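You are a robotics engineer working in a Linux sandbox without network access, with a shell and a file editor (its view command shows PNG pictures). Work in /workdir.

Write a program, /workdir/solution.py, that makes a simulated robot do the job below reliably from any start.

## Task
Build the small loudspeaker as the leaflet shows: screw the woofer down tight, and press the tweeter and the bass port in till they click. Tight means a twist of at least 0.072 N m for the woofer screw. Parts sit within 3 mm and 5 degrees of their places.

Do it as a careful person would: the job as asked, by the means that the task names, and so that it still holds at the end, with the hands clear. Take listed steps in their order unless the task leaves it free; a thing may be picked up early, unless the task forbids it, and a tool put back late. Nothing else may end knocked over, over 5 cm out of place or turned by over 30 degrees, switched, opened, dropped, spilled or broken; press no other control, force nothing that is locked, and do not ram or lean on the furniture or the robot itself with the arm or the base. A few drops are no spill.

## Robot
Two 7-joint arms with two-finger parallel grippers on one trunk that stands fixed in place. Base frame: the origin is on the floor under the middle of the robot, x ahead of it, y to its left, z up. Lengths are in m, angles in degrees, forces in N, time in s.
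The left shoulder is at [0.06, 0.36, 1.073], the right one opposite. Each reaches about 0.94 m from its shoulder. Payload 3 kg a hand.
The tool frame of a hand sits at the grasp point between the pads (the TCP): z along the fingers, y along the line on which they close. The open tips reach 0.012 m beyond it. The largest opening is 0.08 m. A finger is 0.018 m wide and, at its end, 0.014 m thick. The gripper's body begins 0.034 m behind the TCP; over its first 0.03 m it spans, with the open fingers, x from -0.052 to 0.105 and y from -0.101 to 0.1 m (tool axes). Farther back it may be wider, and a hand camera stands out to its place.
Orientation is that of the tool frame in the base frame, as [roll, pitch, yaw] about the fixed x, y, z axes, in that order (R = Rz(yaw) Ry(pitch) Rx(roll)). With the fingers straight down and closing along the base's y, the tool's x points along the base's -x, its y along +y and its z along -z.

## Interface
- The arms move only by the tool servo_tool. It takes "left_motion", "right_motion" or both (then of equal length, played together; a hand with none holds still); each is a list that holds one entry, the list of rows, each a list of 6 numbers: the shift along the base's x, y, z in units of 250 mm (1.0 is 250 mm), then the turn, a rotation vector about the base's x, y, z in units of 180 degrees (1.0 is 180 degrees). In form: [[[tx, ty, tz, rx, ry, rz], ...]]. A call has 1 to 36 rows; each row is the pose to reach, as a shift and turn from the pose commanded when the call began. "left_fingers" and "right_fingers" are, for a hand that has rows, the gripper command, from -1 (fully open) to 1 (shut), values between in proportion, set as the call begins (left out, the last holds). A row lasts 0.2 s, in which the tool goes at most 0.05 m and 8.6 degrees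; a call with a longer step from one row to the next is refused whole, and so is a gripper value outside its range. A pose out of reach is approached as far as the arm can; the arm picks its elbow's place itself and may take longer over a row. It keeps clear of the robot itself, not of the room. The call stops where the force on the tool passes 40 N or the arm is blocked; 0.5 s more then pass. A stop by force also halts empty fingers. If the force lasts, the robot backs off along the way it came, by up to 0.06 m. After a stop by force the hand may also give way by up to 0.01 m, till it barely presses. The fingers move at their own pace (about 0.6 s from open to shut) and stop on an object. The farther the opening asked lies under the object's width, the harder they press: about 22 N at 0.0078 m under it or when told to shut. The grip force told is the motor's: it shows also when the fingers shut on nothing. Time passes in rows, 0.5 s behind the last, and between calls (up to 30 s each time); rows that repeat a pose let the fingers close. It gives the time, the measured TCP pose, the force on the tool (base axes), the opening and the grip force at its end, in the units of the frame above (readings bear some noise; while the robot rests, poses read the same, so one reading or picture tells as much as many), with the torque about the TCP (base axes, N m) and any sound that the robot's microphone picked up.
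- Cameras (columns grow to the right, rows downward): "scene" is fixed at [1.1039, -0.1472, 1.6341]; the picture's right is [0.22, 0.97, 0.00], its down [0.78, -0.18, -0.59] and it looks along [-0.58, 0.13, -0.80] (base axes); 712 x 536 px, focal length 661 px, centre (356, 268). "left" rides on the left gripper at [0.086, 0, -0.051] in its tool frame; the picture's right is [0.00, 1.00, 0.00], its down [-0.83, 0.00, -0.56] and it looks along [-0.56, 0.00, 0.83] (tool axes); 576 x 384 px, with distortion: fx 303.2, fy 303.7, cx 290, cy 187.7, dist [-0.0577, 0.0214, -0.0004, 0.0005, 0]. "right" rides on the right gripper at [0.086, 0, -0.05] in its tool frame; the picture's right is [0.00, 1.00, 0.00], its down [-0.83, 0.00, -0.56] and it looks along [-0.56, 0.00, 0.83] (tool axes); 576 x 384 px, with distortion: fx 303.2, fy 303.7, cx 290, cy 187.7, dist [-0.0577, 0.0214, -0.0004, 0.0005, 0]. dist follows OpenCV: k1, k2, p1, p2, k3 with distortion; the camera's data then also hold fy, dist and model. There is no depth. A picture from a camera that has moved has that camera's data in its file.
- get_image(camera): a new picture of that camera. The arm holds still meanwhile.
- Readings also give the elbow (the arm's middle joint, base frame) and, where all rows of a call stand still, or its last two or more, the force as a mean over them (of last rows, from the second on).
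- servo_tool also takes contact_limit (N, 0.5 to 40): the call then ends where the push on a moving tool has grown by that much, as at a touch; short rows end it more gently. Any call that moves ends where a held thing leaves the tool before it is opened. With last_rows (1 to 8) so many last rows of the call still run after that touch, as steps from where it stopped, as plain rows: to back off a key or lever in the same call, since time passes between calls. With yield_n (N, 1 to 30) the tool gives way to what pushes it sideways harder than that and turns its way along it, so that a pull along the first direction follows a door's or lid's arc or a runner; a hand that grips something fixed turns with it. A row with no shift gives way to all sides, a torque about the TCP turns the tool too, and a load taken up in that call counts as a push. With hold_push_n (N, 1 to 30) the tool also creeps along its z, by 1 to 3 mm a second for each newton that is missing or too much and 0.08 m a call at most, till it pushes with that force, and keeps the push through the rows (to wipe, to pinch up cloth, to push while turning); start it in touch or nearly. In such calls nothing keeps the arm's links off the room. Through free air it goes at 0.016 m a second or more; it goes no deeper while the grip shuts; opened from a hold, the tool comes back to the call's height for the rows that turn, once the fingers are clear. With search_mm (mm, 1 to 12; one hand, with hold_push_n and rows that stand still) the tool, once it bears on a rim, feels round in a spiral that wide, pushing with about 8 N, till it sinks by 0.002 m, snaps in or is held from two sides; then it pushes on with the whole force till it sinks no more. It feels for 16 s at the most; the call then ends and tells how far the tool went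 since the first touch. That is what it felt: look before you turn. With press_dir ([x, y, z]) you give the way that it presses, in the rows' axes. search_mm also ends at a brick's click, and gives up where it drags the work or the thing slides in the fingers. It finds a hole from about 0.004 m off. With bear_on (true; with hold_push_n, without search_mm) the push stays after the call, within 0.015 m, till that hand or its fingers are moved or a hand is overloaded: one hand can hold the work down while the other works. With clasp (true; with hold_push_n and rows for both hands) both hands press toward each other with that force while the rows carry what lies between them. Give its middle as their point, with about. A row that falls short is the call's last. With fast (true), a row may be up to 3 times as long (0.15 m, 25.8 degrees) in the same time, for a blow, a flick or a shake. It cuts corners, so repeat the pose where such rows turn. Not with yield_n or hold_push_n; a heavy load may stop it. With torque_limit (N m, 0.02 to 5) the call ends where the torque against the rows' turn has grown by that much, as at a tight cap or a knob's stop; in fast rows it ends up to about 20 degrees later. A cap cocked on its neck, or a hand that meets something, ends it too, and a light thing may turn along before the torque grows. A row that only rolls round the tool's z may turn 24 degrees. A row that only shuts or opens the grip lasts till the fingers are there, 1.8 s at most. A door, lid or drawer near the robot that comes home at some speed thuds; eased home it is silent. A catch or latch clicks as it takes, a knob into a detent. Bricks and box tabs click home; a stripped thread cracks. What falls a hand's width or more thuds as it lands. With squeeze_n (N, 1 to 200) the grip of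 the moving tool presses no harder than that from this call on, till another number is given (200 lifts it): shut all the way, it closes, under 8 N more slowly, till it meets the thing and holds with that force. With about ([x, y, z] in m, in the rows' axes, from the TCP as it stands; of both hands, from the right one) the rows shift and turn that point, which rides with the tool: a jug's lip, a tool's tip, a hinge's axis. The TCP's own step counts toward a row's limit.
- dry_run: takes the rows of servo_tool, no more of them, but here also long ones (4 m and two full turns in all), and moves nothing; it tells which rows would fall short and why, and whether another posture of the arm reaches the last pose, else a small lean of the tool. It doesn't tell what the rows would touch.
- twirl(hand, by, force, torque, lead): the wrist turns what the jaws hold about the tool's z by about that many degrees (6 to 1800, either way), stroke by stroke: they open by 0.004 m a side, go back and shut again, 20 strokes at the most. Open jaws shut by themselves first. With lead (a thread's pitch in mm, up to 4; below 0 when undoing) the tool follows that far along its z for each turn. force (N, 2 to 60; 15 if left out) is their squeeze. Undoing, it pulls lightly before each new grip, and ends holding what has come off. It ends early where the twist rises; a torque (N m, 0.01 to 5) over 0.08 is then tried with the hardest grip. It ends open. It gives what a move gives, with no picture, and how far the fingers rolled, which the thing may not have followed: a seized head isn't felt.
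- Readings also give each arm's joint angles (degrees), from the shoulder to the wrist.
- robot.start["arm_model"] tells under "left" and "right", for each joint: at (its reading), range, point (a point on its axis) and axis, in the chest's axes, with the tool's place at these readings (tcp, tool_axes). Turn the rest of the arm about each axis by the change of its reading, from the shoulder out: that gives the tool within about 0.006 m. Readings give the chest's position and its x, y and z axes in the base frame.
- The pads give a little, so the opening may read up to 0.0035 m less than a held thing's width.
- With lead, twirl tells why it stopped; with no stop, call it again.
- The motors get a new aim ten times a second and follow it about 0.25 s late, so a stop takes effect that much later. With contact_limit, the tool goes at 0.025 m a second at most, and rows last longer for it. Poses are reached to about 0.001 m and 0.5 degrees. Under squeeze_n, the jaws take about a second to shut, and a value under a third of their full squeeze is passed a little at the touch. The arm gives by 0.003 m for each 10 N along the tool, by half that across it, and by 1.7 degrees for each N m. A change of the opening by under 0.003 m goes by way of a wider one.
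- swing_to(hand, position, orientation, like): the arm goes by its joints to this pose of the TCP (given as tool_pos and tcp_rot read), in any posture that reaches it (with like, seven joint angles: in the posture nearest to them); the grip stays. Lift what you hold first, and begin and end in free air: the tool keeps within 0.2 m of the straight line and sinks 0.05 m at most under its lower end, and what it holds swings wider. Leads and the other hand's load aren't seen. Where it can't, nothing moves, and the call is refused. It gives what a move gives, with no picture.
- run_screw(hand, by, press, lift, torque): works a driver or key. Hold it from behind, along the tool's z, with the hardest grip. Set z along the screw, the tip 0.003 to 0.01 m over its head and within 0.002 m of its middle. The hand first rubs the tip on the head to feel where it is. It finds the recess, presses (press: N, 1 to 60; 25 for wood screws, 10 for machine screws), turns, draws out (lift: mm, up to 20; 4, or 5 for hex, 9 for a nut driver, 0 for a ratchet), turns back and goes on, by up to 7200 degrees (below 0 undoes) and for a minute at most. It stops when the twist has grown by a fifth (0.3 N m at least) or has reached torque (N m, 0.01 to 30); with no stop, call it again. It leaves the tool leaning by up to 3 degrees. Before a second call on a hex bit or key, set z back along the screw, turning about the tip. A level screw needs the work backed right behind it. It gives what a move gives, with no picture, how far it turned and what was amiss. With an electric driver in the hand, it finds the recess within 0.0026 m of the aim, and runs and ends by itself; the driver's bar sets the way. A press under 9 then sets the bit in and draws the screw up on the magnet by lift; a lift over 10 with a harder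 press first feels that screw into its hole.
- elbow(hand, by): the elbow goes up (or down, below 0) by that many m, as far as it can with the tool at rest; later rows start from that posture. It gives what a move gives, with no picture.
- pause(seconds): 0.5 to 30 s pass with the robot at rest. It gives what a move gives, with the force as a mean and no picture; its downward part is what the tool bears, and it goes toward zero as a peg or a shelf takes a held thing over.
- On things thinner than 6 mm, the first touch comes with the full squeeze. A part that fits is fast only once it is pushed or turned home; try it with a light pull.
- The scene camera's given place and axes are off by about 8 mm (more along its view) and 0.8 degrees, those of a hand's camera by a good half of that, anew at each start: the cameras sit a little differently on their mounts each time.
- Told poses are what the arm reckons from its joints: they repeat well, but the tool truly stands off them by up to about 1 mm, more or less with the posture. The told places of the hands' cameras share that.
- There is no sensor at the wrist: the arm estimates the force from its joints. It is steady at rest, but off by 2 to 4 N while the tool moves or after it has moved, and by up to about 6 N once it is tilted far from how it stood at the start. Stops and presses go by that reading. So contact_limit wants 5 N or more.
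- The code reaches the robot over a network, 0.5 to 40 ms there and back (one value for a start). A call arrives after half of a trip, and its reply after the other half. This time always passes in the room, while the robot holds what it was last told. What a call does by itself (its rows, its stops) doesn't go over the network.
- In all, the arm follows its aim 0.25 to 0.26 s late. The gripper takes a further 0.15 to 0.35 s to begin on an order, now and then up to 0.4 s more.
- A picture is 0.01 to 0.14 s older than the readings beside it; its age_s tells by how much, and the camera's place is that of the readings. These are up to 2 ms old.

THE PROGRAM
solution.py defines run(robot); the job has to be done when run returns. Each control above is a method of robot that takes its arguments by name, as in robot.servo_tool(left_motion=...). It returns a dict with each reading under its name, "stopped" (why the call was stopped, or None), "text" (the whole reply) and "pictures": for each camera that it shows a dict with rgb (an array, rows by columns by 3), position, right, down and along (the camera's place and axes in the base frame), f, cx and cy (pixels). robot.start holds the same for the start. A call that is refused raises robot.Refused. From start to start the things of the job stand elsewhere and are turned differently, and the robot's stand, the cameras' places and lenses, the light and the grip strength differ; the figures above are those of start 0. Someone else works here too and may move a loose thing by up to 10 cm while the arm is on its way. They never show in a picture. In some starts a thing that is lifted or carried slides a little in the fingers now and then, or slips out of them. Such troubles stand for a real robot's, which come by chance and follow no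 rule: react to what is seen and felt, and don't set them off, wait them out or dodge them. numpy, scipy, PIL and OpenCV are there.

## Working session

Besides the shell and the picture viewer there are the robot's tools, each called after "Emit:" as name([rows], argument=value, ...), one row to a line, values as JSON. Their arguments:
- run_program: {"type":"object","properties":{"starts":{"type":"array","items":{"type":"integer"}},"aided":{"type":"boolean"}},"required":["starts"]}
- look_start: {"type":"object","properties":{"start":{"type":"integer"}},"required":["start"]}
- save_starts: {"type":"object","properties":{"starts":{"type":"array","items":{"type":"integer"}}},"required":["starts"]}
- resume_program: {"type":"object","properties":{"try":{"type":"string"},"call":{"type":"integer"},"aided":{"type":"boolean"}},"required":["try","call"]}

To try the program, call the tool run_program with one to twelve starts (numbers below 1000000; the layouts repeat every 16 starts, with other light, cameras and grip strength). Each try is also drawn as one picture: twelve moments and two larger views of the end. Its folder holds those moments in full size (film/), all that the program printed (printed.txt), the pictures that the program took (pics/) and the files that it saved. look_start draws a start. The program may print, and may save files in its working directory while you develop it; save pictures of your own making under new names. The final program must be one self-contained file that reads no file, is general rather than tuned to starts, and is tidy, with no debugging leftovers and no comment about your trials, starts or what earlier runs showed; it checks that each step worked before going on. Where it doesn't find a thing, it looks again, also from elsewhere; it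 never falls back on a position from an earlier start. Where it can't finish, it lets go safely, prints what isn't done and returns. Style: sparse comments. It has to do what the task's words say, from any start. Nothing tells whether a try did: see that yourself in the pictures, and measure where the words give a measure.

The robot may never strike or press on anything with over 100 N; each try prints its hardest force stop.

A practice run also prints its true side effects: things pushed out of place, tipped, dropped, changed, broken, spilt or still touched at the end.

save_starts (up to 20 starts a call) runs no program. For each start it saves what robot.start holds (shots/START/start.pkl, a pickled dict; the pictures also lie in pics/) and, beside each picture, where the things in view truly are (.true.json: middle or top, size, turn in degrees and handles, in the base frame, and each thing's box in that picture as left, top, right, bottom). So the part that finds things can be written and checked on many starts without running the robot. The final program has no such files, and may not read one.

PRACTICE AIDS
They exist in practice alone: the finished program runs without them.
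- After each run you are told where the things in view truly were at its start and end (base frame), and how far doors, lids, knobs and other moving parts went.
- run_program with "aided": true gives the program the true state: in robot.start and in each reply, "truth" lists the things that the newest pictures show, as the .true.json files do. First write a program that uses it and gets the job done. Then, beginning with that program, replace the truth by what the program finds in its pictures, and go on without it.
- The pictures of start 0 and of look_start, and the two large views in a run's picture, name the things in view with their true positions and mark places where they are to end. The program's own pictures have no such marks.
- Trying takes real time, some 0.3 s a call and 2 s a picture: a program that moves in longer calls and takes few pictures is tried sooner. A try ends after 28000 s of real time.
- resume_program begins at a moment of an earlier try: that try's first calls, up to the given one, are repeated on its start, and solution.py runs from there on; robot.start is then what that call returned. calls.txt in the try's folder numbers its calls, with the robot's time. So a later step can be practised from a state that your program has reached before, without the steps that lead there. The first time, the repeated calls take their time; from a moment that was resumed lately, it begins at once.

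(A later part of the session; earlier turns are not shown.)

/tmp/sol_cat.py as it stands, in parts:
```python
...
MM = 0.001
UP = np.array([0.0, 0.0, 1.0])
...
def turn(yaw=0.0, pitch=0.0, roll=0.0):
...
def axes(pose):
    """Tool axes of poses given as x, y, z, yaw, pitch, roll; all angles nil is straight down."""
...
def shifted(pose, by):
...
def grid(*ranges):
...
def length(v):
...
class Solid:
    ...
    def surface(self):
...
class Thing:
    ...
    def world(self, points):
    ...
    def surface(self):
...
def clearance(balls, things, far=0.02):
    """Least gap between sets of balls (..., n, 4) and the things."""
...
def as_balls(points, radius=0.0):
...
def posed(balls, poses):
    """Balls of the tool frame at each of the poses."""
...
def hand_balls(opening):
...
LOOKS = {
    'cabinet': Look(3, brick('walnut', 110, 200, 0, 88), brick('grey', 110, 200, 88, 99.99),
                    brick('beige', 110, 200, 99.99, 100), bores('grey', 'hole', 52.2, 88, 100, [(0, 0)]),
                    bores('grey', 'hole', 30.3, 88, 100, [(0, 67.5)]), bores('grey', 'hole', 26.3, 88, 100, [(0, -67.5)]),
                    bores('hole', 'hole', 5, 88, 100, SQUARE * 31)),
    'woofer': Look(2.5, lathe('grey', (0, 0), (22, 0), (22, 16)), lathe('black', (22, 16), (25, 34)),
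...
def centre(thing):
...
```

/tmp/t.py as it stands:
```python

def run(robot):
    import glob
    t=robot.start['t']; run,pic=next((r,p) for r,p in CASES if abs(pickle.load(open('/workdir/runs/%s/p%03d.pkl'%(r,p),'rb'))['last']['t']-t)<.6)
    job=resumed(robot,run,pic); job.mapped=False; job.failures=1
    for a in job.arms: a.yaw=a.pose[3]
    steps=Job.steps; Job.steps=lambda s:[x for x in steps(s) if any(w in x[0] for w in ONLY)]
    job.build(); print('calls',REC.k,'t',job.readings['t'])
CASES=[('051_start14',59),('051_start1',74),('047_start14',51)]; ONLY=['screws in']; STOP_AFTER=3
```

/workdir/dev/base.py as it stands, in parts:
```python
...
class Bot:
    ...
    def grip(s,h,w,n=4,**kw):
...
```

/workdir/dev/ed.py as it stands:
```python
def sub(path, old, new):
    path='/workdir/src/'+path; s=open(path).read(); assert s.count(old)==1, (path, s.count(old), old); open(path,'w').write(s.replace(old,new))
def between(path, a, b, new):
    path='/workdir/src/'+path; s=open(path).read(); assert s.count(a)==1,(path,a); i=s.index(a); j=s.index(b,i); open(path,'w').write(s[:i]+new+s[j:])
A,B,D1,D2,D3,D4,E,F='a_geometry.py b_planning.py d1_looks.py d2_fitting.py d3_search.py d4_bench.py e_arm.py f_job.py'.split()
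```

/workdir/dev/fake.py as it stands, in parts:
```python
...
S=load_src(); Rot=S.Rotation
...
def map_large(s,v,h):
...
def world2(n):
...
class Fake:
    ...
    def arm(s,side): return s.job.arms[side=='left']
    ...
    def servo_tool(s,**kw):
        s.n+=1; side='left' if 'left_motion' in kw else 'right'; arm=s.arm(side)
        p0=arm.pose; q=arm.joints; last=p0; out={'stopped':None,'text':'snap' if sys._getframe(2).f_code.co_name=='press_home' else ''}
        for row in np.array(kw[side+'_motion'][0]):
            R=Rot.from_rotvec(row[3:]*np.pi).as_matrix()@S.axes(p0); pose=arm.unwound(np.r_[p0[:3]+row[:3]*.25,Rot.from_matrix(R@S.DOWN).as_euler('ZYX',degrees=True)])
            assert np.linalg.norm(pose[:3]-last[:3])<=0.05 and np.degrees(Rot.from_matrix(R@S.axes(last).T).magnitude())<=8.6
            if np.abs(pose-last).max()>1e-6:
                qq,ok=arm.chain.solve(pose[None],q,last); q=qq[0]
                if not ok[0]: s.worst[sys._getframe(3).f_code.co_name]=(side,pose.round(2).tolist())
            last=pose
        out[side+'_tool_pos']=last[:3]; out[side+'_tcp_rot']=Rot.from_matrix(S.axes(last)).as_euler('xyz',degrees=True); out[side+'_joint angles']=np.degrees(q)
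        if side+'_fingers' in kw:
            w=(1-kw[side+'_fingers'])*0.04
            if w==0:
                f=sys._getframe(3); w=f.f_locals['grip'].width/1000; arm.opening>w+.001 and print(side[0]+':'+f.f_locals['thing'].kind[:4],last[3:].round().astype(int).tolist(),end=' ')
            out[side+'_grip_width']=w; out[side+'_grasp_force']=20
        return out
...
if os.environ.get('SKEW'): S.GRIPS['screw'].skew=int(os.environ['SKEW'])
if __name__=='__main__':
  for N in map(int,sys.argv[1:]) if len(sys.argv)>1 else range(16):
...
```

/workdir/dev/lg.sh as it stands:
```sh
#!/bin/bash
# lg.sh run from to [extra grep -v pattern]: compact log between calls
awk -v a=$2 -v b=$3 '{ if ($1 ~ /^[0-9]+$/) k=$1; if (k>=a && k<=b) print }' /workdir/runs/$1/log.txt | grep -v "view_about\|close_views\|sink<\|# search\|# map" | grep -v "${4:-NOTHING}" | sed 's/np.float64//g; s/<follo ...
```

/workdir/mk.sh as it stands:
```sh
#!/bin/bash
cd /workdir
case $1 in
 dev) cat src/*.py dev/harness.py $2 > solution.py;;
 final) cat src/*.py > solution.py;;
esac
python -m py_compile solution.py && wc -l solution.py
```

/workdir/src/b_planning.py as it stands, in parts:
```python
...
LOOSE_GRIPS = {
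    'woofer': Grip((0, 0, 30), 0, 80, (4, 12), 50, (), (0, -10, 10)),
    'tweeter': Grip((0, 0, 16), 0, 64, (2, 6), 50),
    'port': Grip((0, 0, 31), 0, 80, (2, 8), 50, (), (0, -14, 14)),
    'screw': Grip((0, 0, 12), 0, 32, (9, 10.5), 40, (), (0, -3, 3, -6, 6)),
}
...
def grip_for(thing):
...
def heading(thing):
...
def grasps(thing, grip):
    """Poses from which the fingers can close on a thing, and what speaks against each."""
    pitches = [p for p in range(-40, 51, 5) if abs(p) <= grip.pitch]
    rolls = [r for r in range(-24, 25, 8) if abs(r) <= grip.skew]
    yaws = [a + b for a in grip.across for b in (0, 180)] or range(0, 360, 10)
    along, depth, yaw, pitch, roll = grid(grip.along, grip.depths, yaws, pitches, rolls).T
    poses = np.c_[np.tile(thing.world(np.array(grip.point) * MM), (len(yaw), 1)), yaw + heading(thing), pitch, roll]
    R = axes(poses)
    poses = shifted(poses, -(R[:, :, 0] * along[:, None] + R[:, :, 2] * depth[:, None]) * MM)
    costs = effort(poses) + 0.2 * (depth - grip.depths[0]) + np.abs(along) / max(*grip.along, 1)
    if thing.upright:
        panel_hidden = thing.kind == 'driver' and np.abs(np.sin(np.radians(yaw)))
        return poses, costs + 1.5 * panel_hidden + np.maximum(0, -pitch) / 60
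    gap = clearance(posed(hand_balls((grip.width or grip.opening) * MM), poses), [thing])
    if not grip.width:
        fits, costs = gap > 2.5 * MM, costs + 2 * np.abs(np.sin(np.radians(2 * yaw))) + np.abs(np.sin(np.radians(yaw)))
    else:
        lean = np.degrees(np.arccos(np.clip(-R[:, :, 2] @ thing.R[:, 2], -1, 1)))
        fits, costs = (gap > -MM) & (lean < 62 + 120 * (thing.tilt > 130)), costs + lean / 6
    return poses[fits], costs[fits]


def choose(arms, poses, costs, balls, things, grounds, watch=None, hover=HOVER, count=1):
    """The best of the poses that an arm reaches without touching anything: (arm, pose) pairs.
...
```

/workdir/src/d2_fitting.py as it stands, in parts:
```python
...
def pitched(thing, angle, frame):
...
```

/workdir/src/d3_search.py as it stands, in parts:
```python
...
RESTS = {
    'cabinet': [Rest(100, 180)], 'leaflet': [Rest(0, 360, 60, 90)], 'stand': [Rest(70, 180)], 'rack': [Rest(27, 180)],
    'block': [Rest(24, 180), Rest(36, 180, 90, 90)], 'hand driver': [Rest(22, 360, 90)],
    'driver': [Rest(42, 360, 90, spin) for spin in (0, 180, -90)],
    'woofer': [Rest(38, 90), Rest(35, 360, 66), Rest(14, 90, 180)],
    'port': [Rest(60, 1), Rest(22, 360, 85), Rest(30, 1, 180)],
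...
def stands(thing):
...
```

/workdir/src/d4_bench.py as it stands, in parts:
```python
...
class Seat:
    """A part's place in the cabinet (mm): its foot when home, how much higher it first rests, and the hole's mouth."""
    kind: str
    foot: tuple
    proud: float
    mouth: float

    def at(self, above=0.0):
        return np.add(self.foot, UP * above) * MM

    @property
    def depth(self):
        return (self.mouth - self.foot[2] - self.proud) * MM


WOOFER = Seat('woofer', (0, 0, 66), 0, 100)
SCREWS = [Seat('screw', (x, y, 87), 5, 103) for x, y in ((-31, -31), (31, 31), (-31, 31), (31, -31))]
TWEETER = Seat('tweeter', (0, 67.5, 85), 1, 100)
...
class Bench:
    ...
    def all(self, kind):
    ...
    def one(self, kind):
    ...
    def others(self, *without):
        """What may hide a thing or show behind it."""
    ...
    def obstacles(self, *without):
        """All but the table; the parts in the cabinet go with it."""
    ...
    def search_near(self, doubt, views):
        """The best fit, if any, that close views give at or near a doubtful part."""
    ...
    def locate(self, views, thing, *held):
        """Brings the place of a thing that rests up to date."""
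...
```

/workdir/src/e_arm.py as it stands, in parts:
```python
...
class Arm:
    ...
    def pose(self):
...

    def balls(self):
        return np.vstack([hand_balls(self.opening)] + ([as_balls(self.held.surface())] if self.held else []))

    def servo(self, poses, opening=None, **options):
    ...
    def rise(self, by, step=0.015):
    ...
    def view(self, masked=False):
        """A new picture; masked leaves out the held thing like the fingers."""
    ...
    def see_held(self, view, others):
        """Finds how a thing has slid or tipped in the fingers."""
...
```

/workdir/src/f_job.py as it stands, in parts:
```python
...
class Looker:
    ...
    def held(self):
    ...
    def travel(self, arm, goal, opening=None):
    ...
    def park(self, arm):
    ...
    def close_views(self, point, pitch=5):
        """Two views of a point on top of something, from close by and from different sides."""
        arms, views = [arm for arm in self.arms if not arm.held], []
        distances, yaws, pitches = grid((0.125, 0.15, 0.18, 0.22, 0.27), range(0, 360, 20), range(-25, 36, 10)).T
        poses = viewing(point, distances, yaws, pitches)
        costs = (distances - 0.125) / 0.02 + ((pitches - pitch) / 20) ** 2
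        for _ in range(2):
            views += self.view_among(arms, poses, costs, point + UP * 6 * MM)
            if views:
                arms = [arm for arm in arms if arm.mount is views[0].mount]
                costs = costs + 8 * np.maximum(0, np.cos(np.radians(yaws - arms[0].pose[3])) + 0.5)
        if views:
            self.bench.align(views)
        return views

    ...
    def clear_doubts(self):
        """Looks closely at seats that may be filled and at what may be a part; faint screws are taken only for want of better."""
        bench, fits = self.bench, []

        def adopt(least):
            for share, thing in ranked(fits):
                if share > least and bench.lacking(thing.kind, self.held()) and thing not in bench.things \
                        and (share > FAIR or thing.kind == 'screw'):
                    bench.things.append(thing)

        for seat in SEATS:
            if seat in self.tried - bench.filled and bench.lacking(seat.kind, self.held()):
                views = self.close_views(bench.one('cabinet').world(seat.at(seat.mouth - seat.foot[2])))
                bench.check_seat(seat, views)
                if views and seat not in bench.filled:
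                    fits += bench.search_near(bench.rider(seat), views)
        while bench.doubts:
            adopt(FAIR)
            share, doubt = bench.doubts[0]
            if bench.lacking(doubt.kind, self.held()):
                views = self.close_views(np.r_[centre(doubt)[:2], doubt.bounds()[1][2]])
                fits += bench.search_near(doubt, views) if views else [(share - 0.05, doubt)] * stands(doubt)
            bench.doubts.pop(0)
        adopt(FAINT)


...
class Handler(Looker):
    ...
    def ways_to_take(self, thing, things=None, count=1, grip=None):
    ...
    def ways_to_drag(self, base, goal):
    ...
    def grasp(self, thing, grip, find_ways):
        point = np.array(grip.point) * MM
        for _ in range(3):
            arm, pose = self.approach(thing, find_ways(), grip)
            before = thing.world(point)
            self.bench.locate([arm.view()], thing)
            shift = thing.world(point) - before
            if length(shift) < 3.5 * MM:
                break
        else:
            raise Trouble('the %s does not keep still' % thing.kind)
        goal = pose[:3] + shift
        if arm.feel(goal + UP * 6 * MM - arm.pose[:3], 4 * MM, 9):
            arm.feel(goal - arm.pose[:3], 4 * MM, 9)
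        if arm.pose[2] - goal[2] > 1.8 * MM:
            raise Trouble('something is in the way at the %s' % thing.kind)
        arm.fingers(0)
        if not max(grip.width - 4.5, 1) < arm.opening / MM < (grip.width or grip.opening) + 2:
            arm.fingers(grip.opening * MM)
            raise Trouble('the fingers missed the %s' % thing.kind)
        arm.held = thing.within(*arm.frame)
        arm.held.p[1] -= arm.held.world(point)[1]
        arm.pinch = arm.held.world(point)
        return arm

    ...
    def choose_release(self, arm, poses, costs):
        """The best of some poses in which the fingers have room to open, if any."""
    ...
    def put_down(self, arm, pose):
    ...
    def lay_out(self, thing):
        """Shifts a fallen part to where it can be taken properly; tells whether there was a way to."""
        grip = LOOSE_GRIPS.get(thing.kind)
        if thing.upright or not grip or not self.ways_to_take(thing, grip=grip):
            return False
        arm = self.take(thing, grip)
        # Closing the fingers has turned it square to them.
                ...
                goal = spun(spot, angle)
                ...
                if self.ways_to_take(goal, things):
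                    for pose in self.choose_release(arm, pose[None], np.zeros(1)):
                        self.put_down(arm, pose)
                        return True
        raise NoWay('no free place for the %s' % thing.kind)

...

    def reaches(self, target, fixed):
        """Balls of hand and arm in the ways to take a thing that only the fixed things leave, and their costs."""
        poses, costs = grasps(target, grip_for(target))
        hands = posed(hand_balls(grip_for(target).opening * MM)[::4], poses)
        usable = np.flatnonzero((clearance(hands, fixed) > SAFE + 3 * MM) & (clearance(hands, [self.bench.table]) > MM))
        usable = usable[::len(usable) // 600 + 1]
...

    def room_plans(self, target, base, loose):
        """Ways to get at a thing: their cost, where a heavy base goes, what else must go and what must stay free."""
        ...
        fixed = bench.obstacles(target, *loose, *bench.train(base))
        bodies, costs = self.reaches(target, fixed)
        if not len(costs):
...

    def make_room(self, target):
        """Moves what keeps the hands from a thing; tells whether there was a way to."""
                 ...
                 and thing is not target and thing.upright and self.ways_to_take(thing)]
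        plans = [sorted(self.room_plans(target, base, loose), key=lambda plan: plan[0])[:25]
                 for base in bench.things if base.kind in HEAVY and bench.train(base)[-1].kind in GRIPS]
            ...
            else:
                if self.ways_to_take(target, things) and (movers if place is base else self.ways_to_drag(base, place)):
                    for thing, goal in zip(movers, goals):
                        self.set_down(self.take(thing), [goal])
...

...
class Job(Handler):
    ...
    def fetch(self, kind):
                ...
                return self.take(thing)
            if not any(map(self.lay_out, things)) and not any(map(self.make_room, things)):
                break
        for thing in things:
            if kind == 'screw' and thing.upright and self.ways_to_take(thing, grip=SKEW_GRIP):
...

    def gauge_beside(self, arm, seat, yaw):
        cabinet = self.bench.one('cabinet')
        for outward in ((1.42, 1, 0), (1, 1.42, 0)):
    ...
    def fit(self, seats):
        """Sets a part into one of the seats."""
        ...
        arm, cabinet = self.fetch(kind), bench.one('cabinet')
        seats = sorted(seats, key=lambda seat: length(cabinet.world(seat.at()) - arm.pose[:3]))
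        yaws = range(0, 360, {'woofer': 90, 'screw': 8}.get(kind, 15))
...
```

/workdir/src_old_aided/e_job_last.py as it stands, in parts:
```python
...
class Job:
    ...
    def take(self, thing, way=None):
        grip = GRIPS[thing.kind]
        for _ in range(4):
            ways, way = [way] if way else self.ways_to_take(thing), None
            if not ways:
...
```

```bash
cd /workdir && cat > dev/e_tmp.py <<'EOF'
from ed import *
sub(F,"""                fits += bench.search_near(doubt, views) if views else [(share - 0.05, doubt)] * stands(doubt)
""","""                if views:
                    fits += bench.search_near(doubt, views)
                elif stands(doubt):
                    fits.append((share - 0.05, doubt))
""")
EOF
cd dev && python e_tmp.py && cat > mc.py <<'EOF'
# Monte Carlo of fallen parts with the fake robot: mc.py kind count layouts...
import sys,io,contextlib; kind,count=sys.argv[1],int(sys.argv[2]); Ns=[int(a) for a in sys.argv[3:]] or range(16); sys.argv=sys.argv[:1]
import fake; from fake import *
WID={'screw':8,'tweeter':42,'port':36,'woofer':58}
old=Fake.servo_tool
def servo_tool(s,**kw):
    side='left' if 'left_motion' in kw else 'right'
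    if kw.get(side+'_fingers')==1:
        f=sys._getframe(3); g=f.f_locals['grip']; t=f.f_locals['thing']; kw.pop(side+'_fingers'); o=old(s,**kw); w=(g.width or WID[t.kind])/1000
        if s.arm(side).opening>w+.001: s.log.append(side[0]+':'+t.kind[:4]+('~' if not g.width else '')+str(s.arm(side).pose[3:5].round().astype(int).tolist()).replace(' ',''))
        o[side+'_grip_width']=w; o[side+'_grasp_force']=20; return o
    return old(s,**kw)
Fake.servo_tool=servo_tool
def case(N,i,rest=1):
    rng=np.random.default_rng(1000*N+i); fake.N=N; W=fake.W=world2(N); r=Fake(N); r.log=[]; j=r.job=S.Job(r); b=j.bench
    b.map_large([],[]); cab=b.one('cabinet'); own=b.all(kind); pick=own[rng.integers(len(own))]
    done={'woofer':[],'screw':['woofer','screw'],'tweeter':['woofer','screw'],'port':['woofer','screw','tweeter']}[kind]
    b.things=[t for t in b.things if t.kind not in done and t is not pick]
    b.filled={s for s in S.SEATS if s.kind in done}
    if kind=='screw': b.filled.remove(S.SCREWS[rng.integers(4)])
    elif kind!='woofer': b.fast=set(b.filled)-{S.WOOFER}
    R=S.RESTS[kind][rest]
    while 1:
        t=S.Thing(kind,np.zeros(3),S.turn(rng.uniform(0,360),R.tilt)); u=rng.uniform(0,1)**2
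        t.p[:2]=pick.p[:2]*(1-u)+cab.p[:2]*u+rng.normal(0,.03,2); t.p[2]=S.TABLE-t.world(S.LOOKS[kind].edges[:,:3])[:,2].min()
        if S.clearance(S.as_balls(t.surface()),b.obstacles())>0 and (S.centre(t)[:2]>b.corners[0]).all(): break
    b.things.append(t); j.mapped=j.calibrated=True
    for a in j.arms: j.park(a)
    return j,r,t
if __name__=='__main__':
  for N in Ns:
    for i in range(count):
        j,r,t=case(N,i); t0=time.time(); at=((S.centre(t)-j.bench.one('cabinet').p)[:2]*1000).round().astype(int).tolist(); hd=round(S.heading(t))
        try:
            with contextlib.redirect_stdout(io.StringIO()):
                j.fit([s for s in S.SEATS if s.kind==kind and s not in j.bench.filled])
            res='ok'
        except S.Trouble as e: res='FAIL %s %s'%(e,[f.name for f in traceback.extract_tb(e.__traceback__)][2:])
        print(N,i,at,hd,res,' '.join(r.log),'%.0fs'%(time.time()-t0),r.worst or '',flush=True)
EOF
(timeout 560 python mc.py screw 4 0 1 2 3 4 5 6 7 > /tmp/mc1.txt 2>&1 &); timeout 560 python mc.py screw 4 8 9 10 11 12 13 14 15 > /tmp/mc2.txt 2>&1; sleep 5; cat /tmp/mc1.txt /tmp/mc2.txt | cut -c1-170
```

```text
0 0 [-71, -61] 97 FAIL no room to take the screw ['fetch']  1s 
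0 1 [-94, 169] -18 FAIL no free place for the screw ['fetch', 'lay_out'] r:scre~[12,-10] 7s 
0 2 [-101, 45] 107 ok r:port[-2,0] l:cabi[0,0] r:scre[107,30] 3s 
0 3 [-72, -64] 156 FAIL no way to place the screw ['way_to_place'] l:cabi[0,0] r:scre[156,30] 3s 
1 0 [-115, 0] -143 ok r:scre~[17,5] r:scre[137,30] 2s 
1 1 [229, -119] 65 ok r:scre~[65,0] r:scre[95,30] 4s {'move': ('right', [0.5, 0.03, 0.87, -56.0, -51.0, -0.0])}
1 2 [123, -50] 129 FAIL no room to take the screw ['fetch']  1s 
1 3 [45, 113] 92 FAIL no room to take the screw ['fetch']  1s 
2 0 [43, -139] -124 FAIL no way to place the screw ['way_to_place'] r:scre~[146,-20] l:scre[-124,30] 4s 
2 1 [71, -147] -175 ok r:scre~[-5,10] r:scre[175,30] 3s 
2 2 [145, 13] -14 FAIL no room to take the screw ['fetch']  1s 
2 3 [210, 18] -43 FAIL no way to place the screw ['way_to_place'] r:scre~[-93,15] r:scre[132,25] 5s 
3 0 [65, 41] 62 ok l:cabi[3,0] r:scre[62,25] 3s 
3 1 [95, 17] -61 ok l:cabi[3,0] r:scre[-61,30] 3s 
3 2 [88, 52] -37 FAIL no room to take the screw ['fetch']  0s 
3 3 [103, 24] -41 FAIL no room to take the screw ['fetch']  0s 
4 0 [253, -15] -33 FAIL no room to take the screw ['fetch']  1s 
4 1 [204, -48] -158 ok r:scre~[92,-5] l:scre[-148,30] 4s 
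4 2 [-177, 164] -80 FAIL no way to place the screw ['way_to_place'] l:port[-32,10] l:scre[-80,30] 4s 
4 3 [-122, 149] 73 FAIL no room to take the screw ['fetch']  1s 
5 0 [-96, -26] -179 ok l:port[-5,5] r:scre[1,-20] 3s 
5 1 [249, 68] -82 FAIL no room to take the screw ['fetch']  1s 
5 2 [86, 47] -84 FAIL no room to take the screw ['fetch']  1s 
5 3 [-67, 35] 47 FAIL no room to take the screw ['fetch']  1s 
6 0 [42, -105] -6 ok l:cabi[6,0] r:scre[-6,30] 3s {'move': ('right', [0.49, 0.14, 0.86, -2.0, -51.0, 0.0])}
6 1 [36, -121] 73 ok l:cabi[6,0] r:scre[73,25] 2s 
6 2 [272, 21] 148 FAIL no way to place the screw ['way_to_place'] l:scre~[-22,-10] l:scre[-157,-20] 5s 
6 3 [105, -91] 67 FAIL no room to take the screw ['fetch']  0s 
8 0 [84, -46] 72 FAIL no way to place the screw ['way_to_place'] r:port[157,30] l:cabi[-3,0] r:scre[72,25] 4s 
8 1 [-72, 109] 12 FAIL no room to take the screw ['fetch']  1s 
8 2 [101, -131] -106 ok r:scre[74,-30] 1s 
8 3 [91, -120] -135 FAIL no way to place the screw ['way_to_place'] r:scre~[125,-10] l:scre[-145,30] 8s 
9 0 [-103, -30] 50 FAIL no way to place the screw ['way_to_place'] l:scre~[20,-10] r:scre[-10,20] 3s {'move': ('right', [0.4, 0.02, 0.87, -30.0, -40.0, -0.0])}
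9 1 [56, 99] -66 FAIL no room to take the screw ['fetch']  1s 
9 2 [-128, 12] 93 ok r:scre~[3,5] r:scre[123,30] 2s 
9 3 [73, 47] 79 FAIL no room to take the screw ['fetch']  1s 
10 0 [-88, -11] 80 FAIL no room to take the screw ['fetch']  1s 
10 1 [95, -47] -133 FAIL no room to take the screw ['fetch']  0s 
10 2 [126, 38] -45 FAIL no room to take the screw ['fetch']  0s 
10 3 [118, -32] -20 FAIL no room to take the screw ['fetch']  1s 
11 0 [62, -21] -98 FAIL no way to place the screw ['way_to_place'] l:cabi[-1,0] l:scre[-98,30] 3s 
11 1 [79, 26] 162 FAIL no room to take the screw ['fetch']  1s 
11 2 [71, -77] 49 FAIL no room to take the screw ['fetch']  1s 
11 3 [88, -156] -50 ok r:scre[-50,30] 1s 
12 0 [-91, -66] 55 ok l:scre~[-135,35] r:scre[105,20] 6s 
12 1 [5, 141] -36 FAIL no way to place the screw ['way_to_place'] l:scre~[74,35] r:scre[119,30] 5s 
12 2 [-28, 110] 136 FAIL no way to place the screw ['way_to_place'] r:port[88,0] l:cabi[0,0] r:scre[136,30] 4s 
12 3 [-51, -109] 167 FAIL no way to place the screw ['way_to_place'] l:cabi[0,0] r:scre[167,30] 3s 
13 0 [207, 41] 147 FAIL no room to take the screw ['fetch']  1s 
13 1 [-51, 107] -47 FAIL no room to take the screw ['fetch']  1s 
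13 2 [99, 67] 86 FAIL no room to take the screw ['fetch']  1s 
13 3 [195, 44] -18 FAIL no room to take the screw ['fetch']  1s 
14 0 [-75, 90] 27 FAIL no room to take the screw ['fetch']  1s 
14 1 [-125, 59] -128 FAIL no way to place the screw ['way_to_place'] r:scre~[-28,5] l:scre[-118,30] 3s {'move': ('left', [0.4, 0.02, 0.84, 60.0, -15.0, 0.0])}
14 2 [-69, 56] 129 FAIL no room to take the screw ['fetch']  1s 
14 3 [144, -88] -13 ok r:scre~[-73,5] l:scre[-118,30] 3s 
15 0 [134, 40] 156 FAIL no room to take the screw ['fetch']  0s 
15 1 [6, 116] 29 ok l:cabi[0,0] r:scre[209,-25] 3s 
15 2 [251, 30] 46 FAIL no room to take the screw ['fetch']  1s 
15 3 [185, 23] -41 FAIL no way to place the screw ['way_to_place'] r:scre~[119,-5] l:scre[-151,30] 4s 
```

```bash
cd /workdir && cp -r src /tmp/src_bak_0150 && cat > dev/e_tmp.py <<'EOF'
from ed import *
sub(B,"""        fits, costs = (gap > -MM) & (lean < 62 + 120 * (thing.tilt > 130)), costs + lean / 6
""","""        # A screw can be turned in the fingers later, most easily if it points away from the camera.
        most = 180 if thing.tilt > 130 else np.where(yaw > 90, 83, 67) if thing.kind == 'screw' else 62
        fits, costs = (gap > -MM) & (lean < most), costs + lean / 6
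""")
sub(F,'''    def reaches(self, target, fixed):
        """Balls of hand and arm in the ways to take a thing that only the fixed things leave, and their costs."""
        poses, costs = grasps(target, grip_for(target))
        hands = posed(hand_balls(grip_for(target).opening * MM)[::4], poses)
''','''    def reaches(self, target, grip, fixed):
        """Balls of hand and arm in the ways to take a thing that only the fixed things leave, and their costs."""
        poses, costs = grasps(target, grip)
        hands = posed(hand_balls(grip.opening * MM)[::4], poses)
''')
sub(F,"def room_plans(self, target, base, loose):","def room_plans(self, target, grip, base, loose):")
sub(F,"self.reaches(target, fixed)","self.reaches(target, grip, fixed)")
sub(F,"def make_room(self, target):","def make_room(self, target, grip):")
sub(F,"self.room_plans(target, base, loose)","self.room_plans(target, grip, base, loose)")
sub(F,"""                if self.ways_to_take(target, things) and (movers if place is base else self.ways_to_drag(base, place)):
""","""                if self.ways_to_take(target, things, grip=grip) \\
                        and (movers if place is base else self.ways_to_drag(base, place)):
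""")
sub(F,"""        for _ in range(3):
            things = self.bench.all(kind) or""","""        for _ in range(4):
            things = self.bench.all(kind) or""")
sub(F,"""            if not any(map(self.lay_out, things)) and not any(map(self.make_room, things)):
                break
""","""            aims = [(thing, grip_for(thing)) for thing in things] + [
                (thing, LOOSE_GRIPS[kind]) for thing in things if kind in LOOSE_GRIPS and not thing.upright]
            if not any(map(self.lay_out, things)) and not any(itertools.starmap(self.make_room, aims)):
                break
""")
sub(F,'''    def gauge_beside(self, arm, seat, yaw):
''','''    def comb(self, arm):
        """Turns a screw that lies across the fingers along them, by drawing its shaft over the cabinet's edge."""
        cabinet, way = self.bench.one('cabinet'), np.sign(arm.lean)
        side, along, slant, height = grid((0, 180), (-85, -48, 0, 48, 85), (20, 28, 36), (12, 13)).T
        pitch = arm.lean - way * slant
        poses = np.c_[np.zeros((len(side), 3)), cabinet.yaw + side + 90 * (1 + way), pitch, 0 * side]
        outward = np.outer(np.cos(np.radians(side)), cabinet.R[:, 0])
        beyond = height * np.tan(np.radians(np.minimum(way * pitch, 30))) - 2
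        poses[:, :3] = cabinet.world(np.c_[0 * side, along, 100 + height] * MM) + outward * (55 - beyond[:, None]) * MM
        poses[:, :3] -= axes(poses) @ arm.pinch
        things = [thing for thing in self.bench.obstacles() if thing is not cabinet]
        for _, end in choose([arm], poses, slant / 20 + height, hand_balls(arm.opening), things, [cabinet], count=4):
            with suppress(NoWay):
                start = shifted(end, turn(end[3])[:, 0] * way * -0.026)
                self.travel(arm, start)
                before = cabinet.p
                self.bench.locate([arm.view()], cabinet, arm.load)
                arm.servo(between(start, shifted(end, cabinet.p - before), 1.2 * MM), contact_limit=20)
                arm.rise(0.02)
                arm.held = pitched(arm.held, arm.lean, (arm.pinch, np.eye(3)))
                return arm.see_held(arm.view(), self.bench.others())

    def gauge_beside(self, arm, seat, yaw):
''')
sub(F,"""        seats = sorted(seats, key=lambda seat: length(cabinet""","""        if kind == 'screw' and 46 < abs(arm.lean) < 100:
            self.comb(arm)
        seats = sorted(seats, key=lambda seat: length(cabinet""")
sub(E,'''    def balls(self):
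''','''    @property
    def lean(self):
        """How far the top of the held thing is tipped toward the camera."""
        return np.degrees(np.arctan2(self.held.R[0, 2], -self.held.R[2, 2]))

    def balls(self):
''')
sub(F,"""                    for pose in self.choose_release(arm, pose[None], np.zeros(1)):
                        self.put_down(arm, pose)
""","""                    for pose in self.choose_release(arm, shifted(pose, UP * MM)[None], np.zeros(1)):
                        self.put_down(arm, shifted(pose, -UP * MM))
""")
EOF
cd dev && python e_tmp.py && cat > mcs.sh <<'EOF'
#!/bin/bash
cd /workdir/dev; export OMP_NUM_THREADS=1 OPENBLAS_NUM_THREADS=1
timeout 570 python mc.py $1 $2 0 1 2 3 4 5 6 7 > /tmp/mc1.txt 2>&1 &
timeout 570 python mc.py $1 $2 8 9 10 11 12 13 14 15 > /tmp/mc2.txt 2>&1; wait
cat /tmp/mc1.txt /tmp/mc2.txt > /tmp/mc.txt; echo ok $(grep -c " ok " /tmp/mc.txt) of $(wc -l < /tmp/mc.txt); grep -v " ok " /tmp/mc.txt | cut -c1-170
EOF
chmod +x mcs.sh; ./mcs.sh screw 4
```

```text
ok 57 of 64
2 2 [145, 13] -14 FAIL no room to take the screw ['fetch']  1s 
5 1 [249, 68] -82 FAIL no room to take the screw ['fetch']  2s 
5 3 [-67, 35] 47 FAIL no room to take the screw ['fetch']  3s 
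10 2 [126, 38] -45 FAIL no room to take the screw ['fetch']  1s 
11 2 [71, -77] 49 FAIL no free place for the screw ['fetch', 'lay_out'] l:cabi[-1,0] r:scre~[129,-5] 13s 
13 0 [207, 41] 147 FAIL no free way for the left arm ['fetch', 'lay_out', 'put_down', 'travel', 'go', 'follow_route', 'route'] l:driv[-21,0] l:scre~[87,5] 9s {'retreat': 
13 1 [-51, 107] -47 FAIL no room to take the screw ['fetch']  3s 
```

```bash
cd /workdir && cat > dev/e_tmp.py <<'EOF'
from ed import *
sub(F,"""                arm.held = pitched(arm.held, arm.lean, (arm.pinch, np.eye(3)))
""","""                arm.held = pitched(arm.held, arm.lean - end[4] + np.clip(end[4], -30, 30), (arm.pinch, np.eye(3)))
""")
EOF
cd dev && python e_tmp.py && cd .. && (cat dev/fumble.py; echo "PLAN={'screw':3}; ONLY=['woofer','screws in']; STOP_AFTER=6") > /tmp/t.py && ./mk.sh dev /tmp/t.py
```

```text
2097 solution.py
```

Emit:
run_program(starts=[4,9], aided=true)

```text
start 4: the program ran to its end; ended at 2980 s after 1484 calls; force stops 0; side effects: none; picture: runs/055_start4/film.png
truly, at the start (base frame, m): loudspeaker cabinet middle [0.555, -0.012, 0.78], turned 0.0 degrees; woofer middle [0.429, -0.017, 0.753], turned -84.0 degrees; woofer screw middle [0.447, 0.144, 0.74], turned 47.0 degrees; woofer screw middle [0.596, 0.128, 0.74], turned 179.0 degrees; woofer screw middle [0.545, -0.137, 0.74], turned -87.0 degrees; woofer screw middle [0.811, -0.063, 0.74], turned 147.0 degrees; tweeter middle [0.374, -0.115, 0.742], turned -115.0 degrees; bass port middle [0.396, 0.127, 0.762], turned -122.0 degrees; electric cross screwdriver middle [0.741, 0.073, 0.889], turned 23.0 degrees; loudspeaker leaflet middle [0.621, 0.322, 0.863], turned 14.0 degrees; way bar (green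 end pushed in: it drives in; red: o middle [0.743, 0.069, 0.838], slid to 0.005 (shut -0.005, open 0.005); electric cross screwdriver shaft middle [0.741, 0.074, 0.785], turned to -0.0 degrees (shut 0.0, open 360.0); yellow screwdriver block middle [0.741, 0.074, 0.765], turned 23.0 degrees; power valve middle [0.899, 0.068, 0.804], turned -75.0 degrees; woofer screw block middle [0.715, -0.027, 0.742], turned 0.0 degrees; power valve middle [0.899, -0.012, 0.804], turned -130.0 degrees
truly, at the end (base frame, m): loudspeaker cabinet middle [0.558, -0.005, 0.78], turned -1.0 degrees; woofer middle [0.558, -0.005, 0.819], turned -92.0 degrees; woofer screw middle [0.432, -0.051, 0.733], turned 59.0 degrees; woofer screw middle [0.526, -0.036, 0.832], turned -147.0 degrees; woofer screw middle [0.588, -0.037, 0.832], turned -41.0 degrees; woofer screw middle [0.527, 0.035, 0.834], turned -30.0 degrees; tweeter middle [0.374, -0.115, 0.742], turned -115.0 degrees; bass port middle [0.455, 0.126, 0.762], turned -136.0 degrees
truly, parts that move: way bar (green end pushed in: it drives in; red: o slides from -5 (shut) to 5 (open) mm: 5 at the start, 5 to 5 on the way, 5 at the end; electric cross screwdriver shaft turns from 0 (shut) to 360 (open) degrees: -0 at the start, -0 to -0 on the way, -0 at the end
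Setback: Trouble('FUMBLED') call 78 pic 25 ['fit', 'fetch', 'spoilt']
Setback: Trouble('FUMBLED') call 131 pic 44 ['fit', 'fetch', 'spoilt']
Setback: Trouble('FUMBLED') call 196 pic 65 ['fit', 'fetch', 'spoilt']
Setback: Trouble('the fingers missed the screw') call 288 pic 92 ['fit', 'fetch', 'spoilt', 'take', 'grasp']
Setback: Trouble('the fingers missed the screw') call 341 pic 108 ['fit', 'fetch', 'spoilt', 'take', 'grasp']
Setback: Trouble('the screw is not where it was seen') call 413 pic 131 ['fit', 'fetch', 'spoilt', 'take', 'grasp', 'locate']
Setback: Trouble('the fingers missed the screw') call 493 pic 155 ['fit', 'fetch', 'lay_out', 'spoilt', 'take', 'grasp']
Setback: Trouble('the screw is not in its place') call 615 pic 189 ['fit']
Setback: Trouble('the fingers missed the screw') call 683 pic 211 ['fit', 'fetch', 'lay_out', 'spoilt', 'take', 'grasp']
Setback: Trouble('the cabinet is not where it was seen') call 837 pic 253 ['fit', 'comb', 'locate']
Setback: Trouble('the cabinet is not where it was seen') call 877 pic 267 ['fit', 'gauge_beside', 'aim', 'locate']
Setback: Trouble('the screw did not go in') call 1031 pic 292 ['fit', 'insert']
Setback: Trouble('the screw is not where it was seen') call 1072 pic 307 ['fit', 'fetch', 'lay_out', 'spoilt', 'take', 'grasp', 'locate']
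Setback: Trouble('the screw is not in its place') call 1232 pic 343 ['fit']
Setback: Trouble('the screw did not go in') call 1445 pic 383 ['fit', 'insert']
Setback: Trouble('the screw is not where it was seen') call 1483 pic 397 ['empty_hands', 'set_down', 'put_down', 'locate']
Not done: put the screws in.
calls 1484 t 2980.2

start 9: the program ran to its end; ended at 2328 s after 1017 calls; force stops 0; side effects: nearfield tool was pushed out of place; picture: runs/055_start9/film.png
truly, at the start (base frame, m): loudspeaker cabinet middle [0.562, -0.002, 0.78], turned 3.0 degrees; woofer middle [0.404, 0.03, 0.753], turned -102.0 degrees; woofer screw middle [0.545, 0.124, 0.74], turned -96.0 degrees; woofer screw middle [0.839, 0.025, 0.74], turned -143.0 degrees; woofer screw middle [0.482, 0.031, 0.74], turned 15.0 degrees; woofer screw middle [0.659, 0.009, 0.74], turned 57.0 degrees; tweeter middle [0.534, 0.17, 0.742], turned -98.0 degrees; bass port middle [0.412, -0.126, 0.762], turned 63.0 degrees; loudspeaker leaflet middle [0.578, 0.358, 0.863], turned 6.0 degrees; cross screwdriver middle [0.752, -0.105, 0.745], turned 1.0 degrees; electric cross screwdriver middle [0.707, 0.09, 0.889], turned 13.0 degrees; woofer screw block middle [0.715, -0.027, 0.742], turned 0.0 degrees; way bar (green end pushed in: it drives in; red: o middle [0.708, 0.086, 0.838], slid to 0.005 (shut -0.005, open 0.005); driver valve middle [0.899, -0.092, 0.786], turned -115.0 degrees; power valve middle [0.899, -0.012, 0.804], turned -130.0 degrees; electric cross screwdriver shaft middle [0.707, 0.091, 0.785], turned to -0.0 degrees (shut 0.0, open 360.0)
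truly, at the end (base frame, m): loudspeaker cabinet middle [0.488, -0.045, 0.78], turned 4.0 degrees; woofer middle [0.488, -0.046, 0.819], turned -86.0 degrees; woofer screw middle [0.517, -0.012, 0.832], turned -102.0 degrees; woofer screw middle [0.46, -0.079, 0.832], turned -159.0 degrees; woofer screw middle [0.455, -0.017, 0.832], turned -133.0 degrees; woofer screw middle [0.522, -0.074, 0.832], turned 105.0 degrees; tweeter middle [0.534, 0.17, 0.742], turned -98.0 degrees; bass port middle [0.412, -0.126, 0.762], turned 63.0 degrees
truly, parts that move: way bar (green end pushed in: it drives in; red: o slides from -5 (shut) to 5 (open) mm: 5 at the start, 5 to 5 on the way, 5 at the end; electric cross screwdriver shaft turns from 0 (shut) to 360 (open) degrees: -0 at the start, -0 to 0.4 on the way, 0.4 at the end
  call 45 retreat<travel<close_views<cle ['left hand out of reach, approached as far as the arm can: row 12 (row 12: the arm is stret']
Setback: Trouble('FUMBLED') call 75 pic 23 ['fit', 'fetch', 'spoilt']
Setback: Trouble('FUMBLED') call 122 pic 38 ['fit', 'fetch', 'spoilt']
Setback: Trouble('FUMBLED') call 207 pic 59 ['fit', 'fetch', 'spoilt']
  call 208 retreat<park<travel<view_about ['left hand out of reach, approached as far as the arm can: row 27 (row 27: the arm is stret']
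Setback: Trouble('the screw is not where it was seen') call 282 pic 83 ['fit', 'fetch', 'spoilt', 'take', 'grasp', 'locate']
Setback: Trouble('the screw is not where it was seen') call 366 pic 109 ['fit', 'fetch', 'spoilt', 'take', 'grasp', 'locate']
  call 523 move<follow_route<travel<comb< ['stopped in row 7 (right hand): the held thing left the tool; the commanded pose is now the']
Setback: Trouble('the screw left the fingers') call 524 pic 148 ['fit', 'comb', 'travel', 'go', 'follow_route', 'move', 'servo']
Setback: Trouble('the fingers missed the screw') call 609 pic 173 ['fit', 'fetch', 'lay_out', 'spoilt', 'take', 'grasp']
  call 639 retreat<travel<close_views<cle ['right hand out of reach, approached as far as the arm can: row 23 (row 23: the arm is stre']
Setback: NoWay('no room to take the screw') call 652 pic 190 ['fit', 'fetch']
  call 682 retreat<travel<close_views<cle ['right hand out of reach, approached as far as the arm can: row 23 (row 23: the arm is stre']
Setback: Trouble('the screw is not where it was seen') call 705 pic 210 ['fit', 'fetch', 'spoilt', 'take', 'grasp', 'locate']
  call 738 retreat<travel<close_views<cle ['right hand out of reach, approached as far as the arm can: row 22 (row 22: the arm is stre']
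Setback: NoWay('no room to take the screw') call 830 pic 237 ['fit', 'fetch']
Setback: NoWay('no free place for the screw') call 889 pic 257 ['fit', 'fetch', 'lay_out']
Setback: NoWay('no way to place the screw') call 917 pic 267 ['fit', 'way_to_place']
The loudspeaker is built.
calls 1017 t 2327.8
```

```bash
cd /workdir && W=170 dev/lg.sh 055_start4 200 700 "move<go\|park\|move<approach\|<aim\|gauge\|rise<\|insert\|release\|move<put" | grep -v "^[0-9]* pic" | sed 's/ q\[[^]]*\]//; s/<grasp<take//; s/<spoilt//' | head -120
```

```text
254 r move<approach [0.5967,0.1338,0.8729] [179.9,5.1,120.0] w0.0187 
255 r move<approach [0.5465,-0.1404,0.7818] [-179.8,-40.3,100.0] w0.0187 
   # locate 0.62 screw err [0. 0. 0.] yaw 87.0 tilt 0.0/0
257 r feel [0.5451,-0.1408,0.7579] [-179.8,-40.2,99.9] w0.0187 
258 r feel [0.5458,-0.1405,0.7525] [-179.8,-40.2,100.0] w0.0187 
259 r fingers [0.5458,-0.1405,0.7525] [-179.8,-40.2,100.0] w0.0077 
260 r fingers [0.5458,-0.1405,0.7525] [-179.8,-40.2,100.0] w0.0077 
   # place (1,(32.00000000000001),(0.002))
   # locate 0.70 cabinet err [-0.3  0.6  0. ] yaw 0.3 tilt 0.0/0
   # held 0.32 screw err [-0.1  0.5 -0.5] yaw 87.0 tilt 0.3/2
   # locate 0.71 cabinet err [-0.3 -0.4  0. ] yaw 0.2 tilt 0.0/0
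   # held 0.35 screw err [-0.5  0.9  0.2] yaw 86.4 tilt 0.5/1
   # held 0.35 screw err [-0.2  0.7 -0.6] yaw 86.2 tilt 0.3/1
   # locate 0.76 cabinet err [-0.2  0.7  0. ] yaw 0.3 tilt 0.0/0
   # in_seat 0.64 screw err [0.1 0.9 1.1] yaw 40.3 tilt 0.1/0 off [ 0.1 -0.   1.1] 0.0
282 l move<approach [0.6057,0.1205,0.7762] [179.8,-39.7,-101.1] w0.0158 
   # locate 0.24 screw err [ 4.9 -3.5  2. ] yaw -28.4 tilt 173.6/81
284 l feel [0.6073,0.1206,0.7517] [179.9,-39.7,-101.1] w0.0158 
285 l feel [0.6076,0.1205,0.7458] [179.9,-39.7,-101.1] w0.0158 
286 l fingers [0.6067,0.1212,0.7459] [179.9,-39.7,-101.1] w0.0077 
287 l fingers [0.6067,0.1212,0.7459] [179.9,-39.7,-101.1] w0.0077 
288 l fingers [0.6067,0.1212,0.7459] [179.9,-39.7,-101.1] w0.0156 
   # SETBACK Trouble('the fingers missed the screw') 
336 l move<approach [0.6036,0.1286,0.781] [179.7,-35.1,-99.8] w0.0156 
   # locate 0.28 screw err [-0.9 -1.2  7. ] yaw -44.0 tilt 180.0/81
338 l feel [0.6044,0.1304,0.7569] [179.9,-35.1,-100.0] w0.0156 
339 l feel [0.6031,0.1303,0.75] [179.8,-35.1,-100.0] w0.0156 
340 l fingers [0.6032,0.1303,0.7504] [179.9,-35.1,-100.0] w0.0 
341 l fingers [0.6032,0.1303,0.7504] [179.9,-35.1,-100.0] w0.0161 
   # SETBACK Trouble('the fingers missed the screw') 
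408 l move<approach [0.6619,-0.0228,0.9301] [179.8,-24.9,120.0] w0.0161 
409 l move<approach [0.6078,0.1305,0.7808] [-180.0,24.9,13.1] w0.0161 
   # locate 0.24 screw err [-1.8 -4.1  5.9] yaw -43.0 tilt 172.8/81
411 l move<approach [0.608,0.1309,0.8692] [-180.0,24.8,13.2] w0.0161 
412 l move<approach [0.6038,0.1245,0.7805] [-179.8,30.2,13.6] w0.0161 
   # locate raised Trouble('the screw is not where it was seen') last share 0.22
   # SETBACK Trouble('the screw is not where it was seen') 
488 r move<approach<lay_out [0.4363,0.1519,0.7741] [-179.7,-4.9,-116.5] w0.0317 
   # locate 0.32 screw err [-1.7  0.4  0.9] yaw -76.5 tilt 81.0/81
490 r feel<lay_out [0.4374,0.1513,0.7506] [-179.7,-4.9,-116.5] w0.0317 
491 r feel<lay_out [0.438,0.1518,0.744] [-179.7,-4.9,-116.5] w0.0317 
492 r fingers<lay_out [0.438,0.1522,0.7459] [-179.8,-4.9,-116.5] w0.0 
493 r fingers<lay_out [0.4381,0.1526,0.7464] [-179.8,-5.0,-116.5] w0.0319 
   # SETBACK Trouble('the fingers missed the screw') 
562 l move<approach<lay_out [0.6031,0.1289,0.776] [-180.0,-35.3,-87.7] w0.0319 
   # locate 0.29 screw err [-1.4  0.8  0.9] yaw 58.7 tilt 81.0/81
564 l feel<lay_out [0.6035,0.128,0.7531] [-179.9,-35.3,-87.9] w0.0319 
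565 l feel<lay_out [0.6024,0.128,0.7453] [-179.9,-35.3,-87.8] w0.0319 
566 l fingers<lay_out [0.6024,0.1281,0.7455] [-179.9,-35.3,-87.8] w0.0029 
567 l fingers<lay_out [0.6024,0.1281,0.7455] [-179.9,-35.3,-87.8] w0.0029 
568 l move<put_down<lay_out [0.602,0.1275,0.8655] [180.0,-35.3,-87.8] w0.0029 
569 l move<put_down<lay_out [0.4407,0.0644,0.8657] [-179.9,-35.4,109.8] w0.0029 
570 l move<put_down<lay_out [0.3766,0.0391,0.7601] [-179.9,-34.8,47.3] w0.0029 
571 l feel<put_down<lay_out [0.3772,0.0396,0.7456] [-179.8,-35.1,47.0] w0.0029 
   # locate 0.35 screw err [-3.8 -5.3 -6. ] yaw -35.3 tilt 81.2/180
577 r move<approach [0.3879,0.0509,0.7741] [-180.0,-15.1,-130.7] w0.0189 
   # locate 0.25 screw err [ 0.3  1.5 -6. ] yaw -32.4 tilt 81.2/180
579 r move<approach [0.3877,0.0504,0.8197] [-180.0,-15.0,-130.7] w0.0189 
580 r move<approach [0.3911,0.0562,0.8191] [-179.9,7.0,27.9] w0.0189 
581 r move<approach [0.3912,0.0576,0.7755] [179.8,9.9,51.9] w0.0189 
   # locate 0.29 screw err [-2.4 -0.2 -6. ] yaw -31.9 tilt 81.2/180
583 r feel [0.3882,0.0551,0.7512] [179.9,9.8,51.8] w0.0189 
584 r feel [0.3888,0.0557,0.7447] [179.8,9.9,51.8] w0.0189 
585 r fingers [0.3888,0.0557,0.7447] [179.9,9.9,51.8] w0.0075 
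586 r fingers [0.3888,0.0557,0.7447] [179.9,9.9,51.8] w0.0075 
587 r move<comb<fit [0.3889,0.0546,0.88] [179.9,9.9,51.8] w0.0075 
588 r move<comb<fit [0.6227,-0.0963,0.8485] [179.8,-51.4,0.2] w0.0075 
   # locate 0.57 cabinet err [-0.4 -0.2  0. ] yaw -0.1 tilt 0.0/0
590 r comb<fit [0.5984,-0.0969,0.8485] [179.7,-51.4,0.2] w0.0075 
   # held 0.21 screw err [ 9.1 -0.8 -4.1] yaw -64.8 tilt 30.4/119
   # place (0,(-120.00000000000003),(0.002))
   # locate 0.62 cabinet err [-0.7  1.6  0. ] yaw 0.5 tilt 0.0/0
   # held 0.27 screw err [ -3.6  -6.6 -11.6] yaw -49.0 tilt 0.8/149
   # locate 0.51 cabinet err [-0.8  0.7  0. ] yaw 0.5 tilt 0.0/0
   # held 0.23 screw err [-3.1 -4.9 -8.8] yaw -49.4 tilt 0.3/150
   # locate 0.50 cabinet err [-1.2  0.4  0. ] yaw 0.7 tilt 0.0/0
   # held 0.33 screw err [ -3.5  -5.2 -10. ] yaw -49.4 tilt 0.4/149
   # held 0.21 screw err [ -4.3  -5.2 -10.9] yaw -49.4 tilt 0.2/150
   # locate 0.53 cabinet err [-0.9  0.4  0. ] yaw 0.5 tilt 0.0/0
   # in_seat 0.32 screw err [ -0.6 -13.6   0.8] yaw 29.8 tilt 12.0/81 off [ 1.4 -1.3  5. ] 0.4
615 r fingers<take_back<fit [0.5258,-0.0404,0.8815] [-176.4,-21.0,-120.0] w0.0 
   # SETBACK Trouble('the screw is not in its place') 
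   # in_seat 0.33 screw err [ -0.2 -14.2  -3.8] yaw 29.2 tilt 0.2/81 off [ 0.2 -0.1  0.2] 0.0
677 r move<approach<lay_out [0.5126,-0.1136,0.9535] [-179.7,0.0,-17.2] w0.0319 
678 r move<approach<lay_out [0.5227,-0.0315,0.8777] [-180.0,0.0,32.3] w0.0319 
   # locate 0.54 screw err [-0.8  0.9  0.7] yaw -58.3 tilt 79.1/81
680 r feel<lay_out [0.5241,-0.0298,0.8539] [-180.0,0.1,32.4] w0.0319 
681 r feel<lay_out [0.5227,-0.0301,0.8472] [-180.0,0.1,32.4] w0.0319 
682 r fingers<lay_out [0.5228,-0.0298,0.8488] [-180.0,0.1,32.4] w0.0 
683 r fingers<lay_out [0.5228,-0.0298,0.8489] [180.0,0.2,32.4] w0.0319 
   # SETBACK Trouble('the fingers missed the screw') 
```

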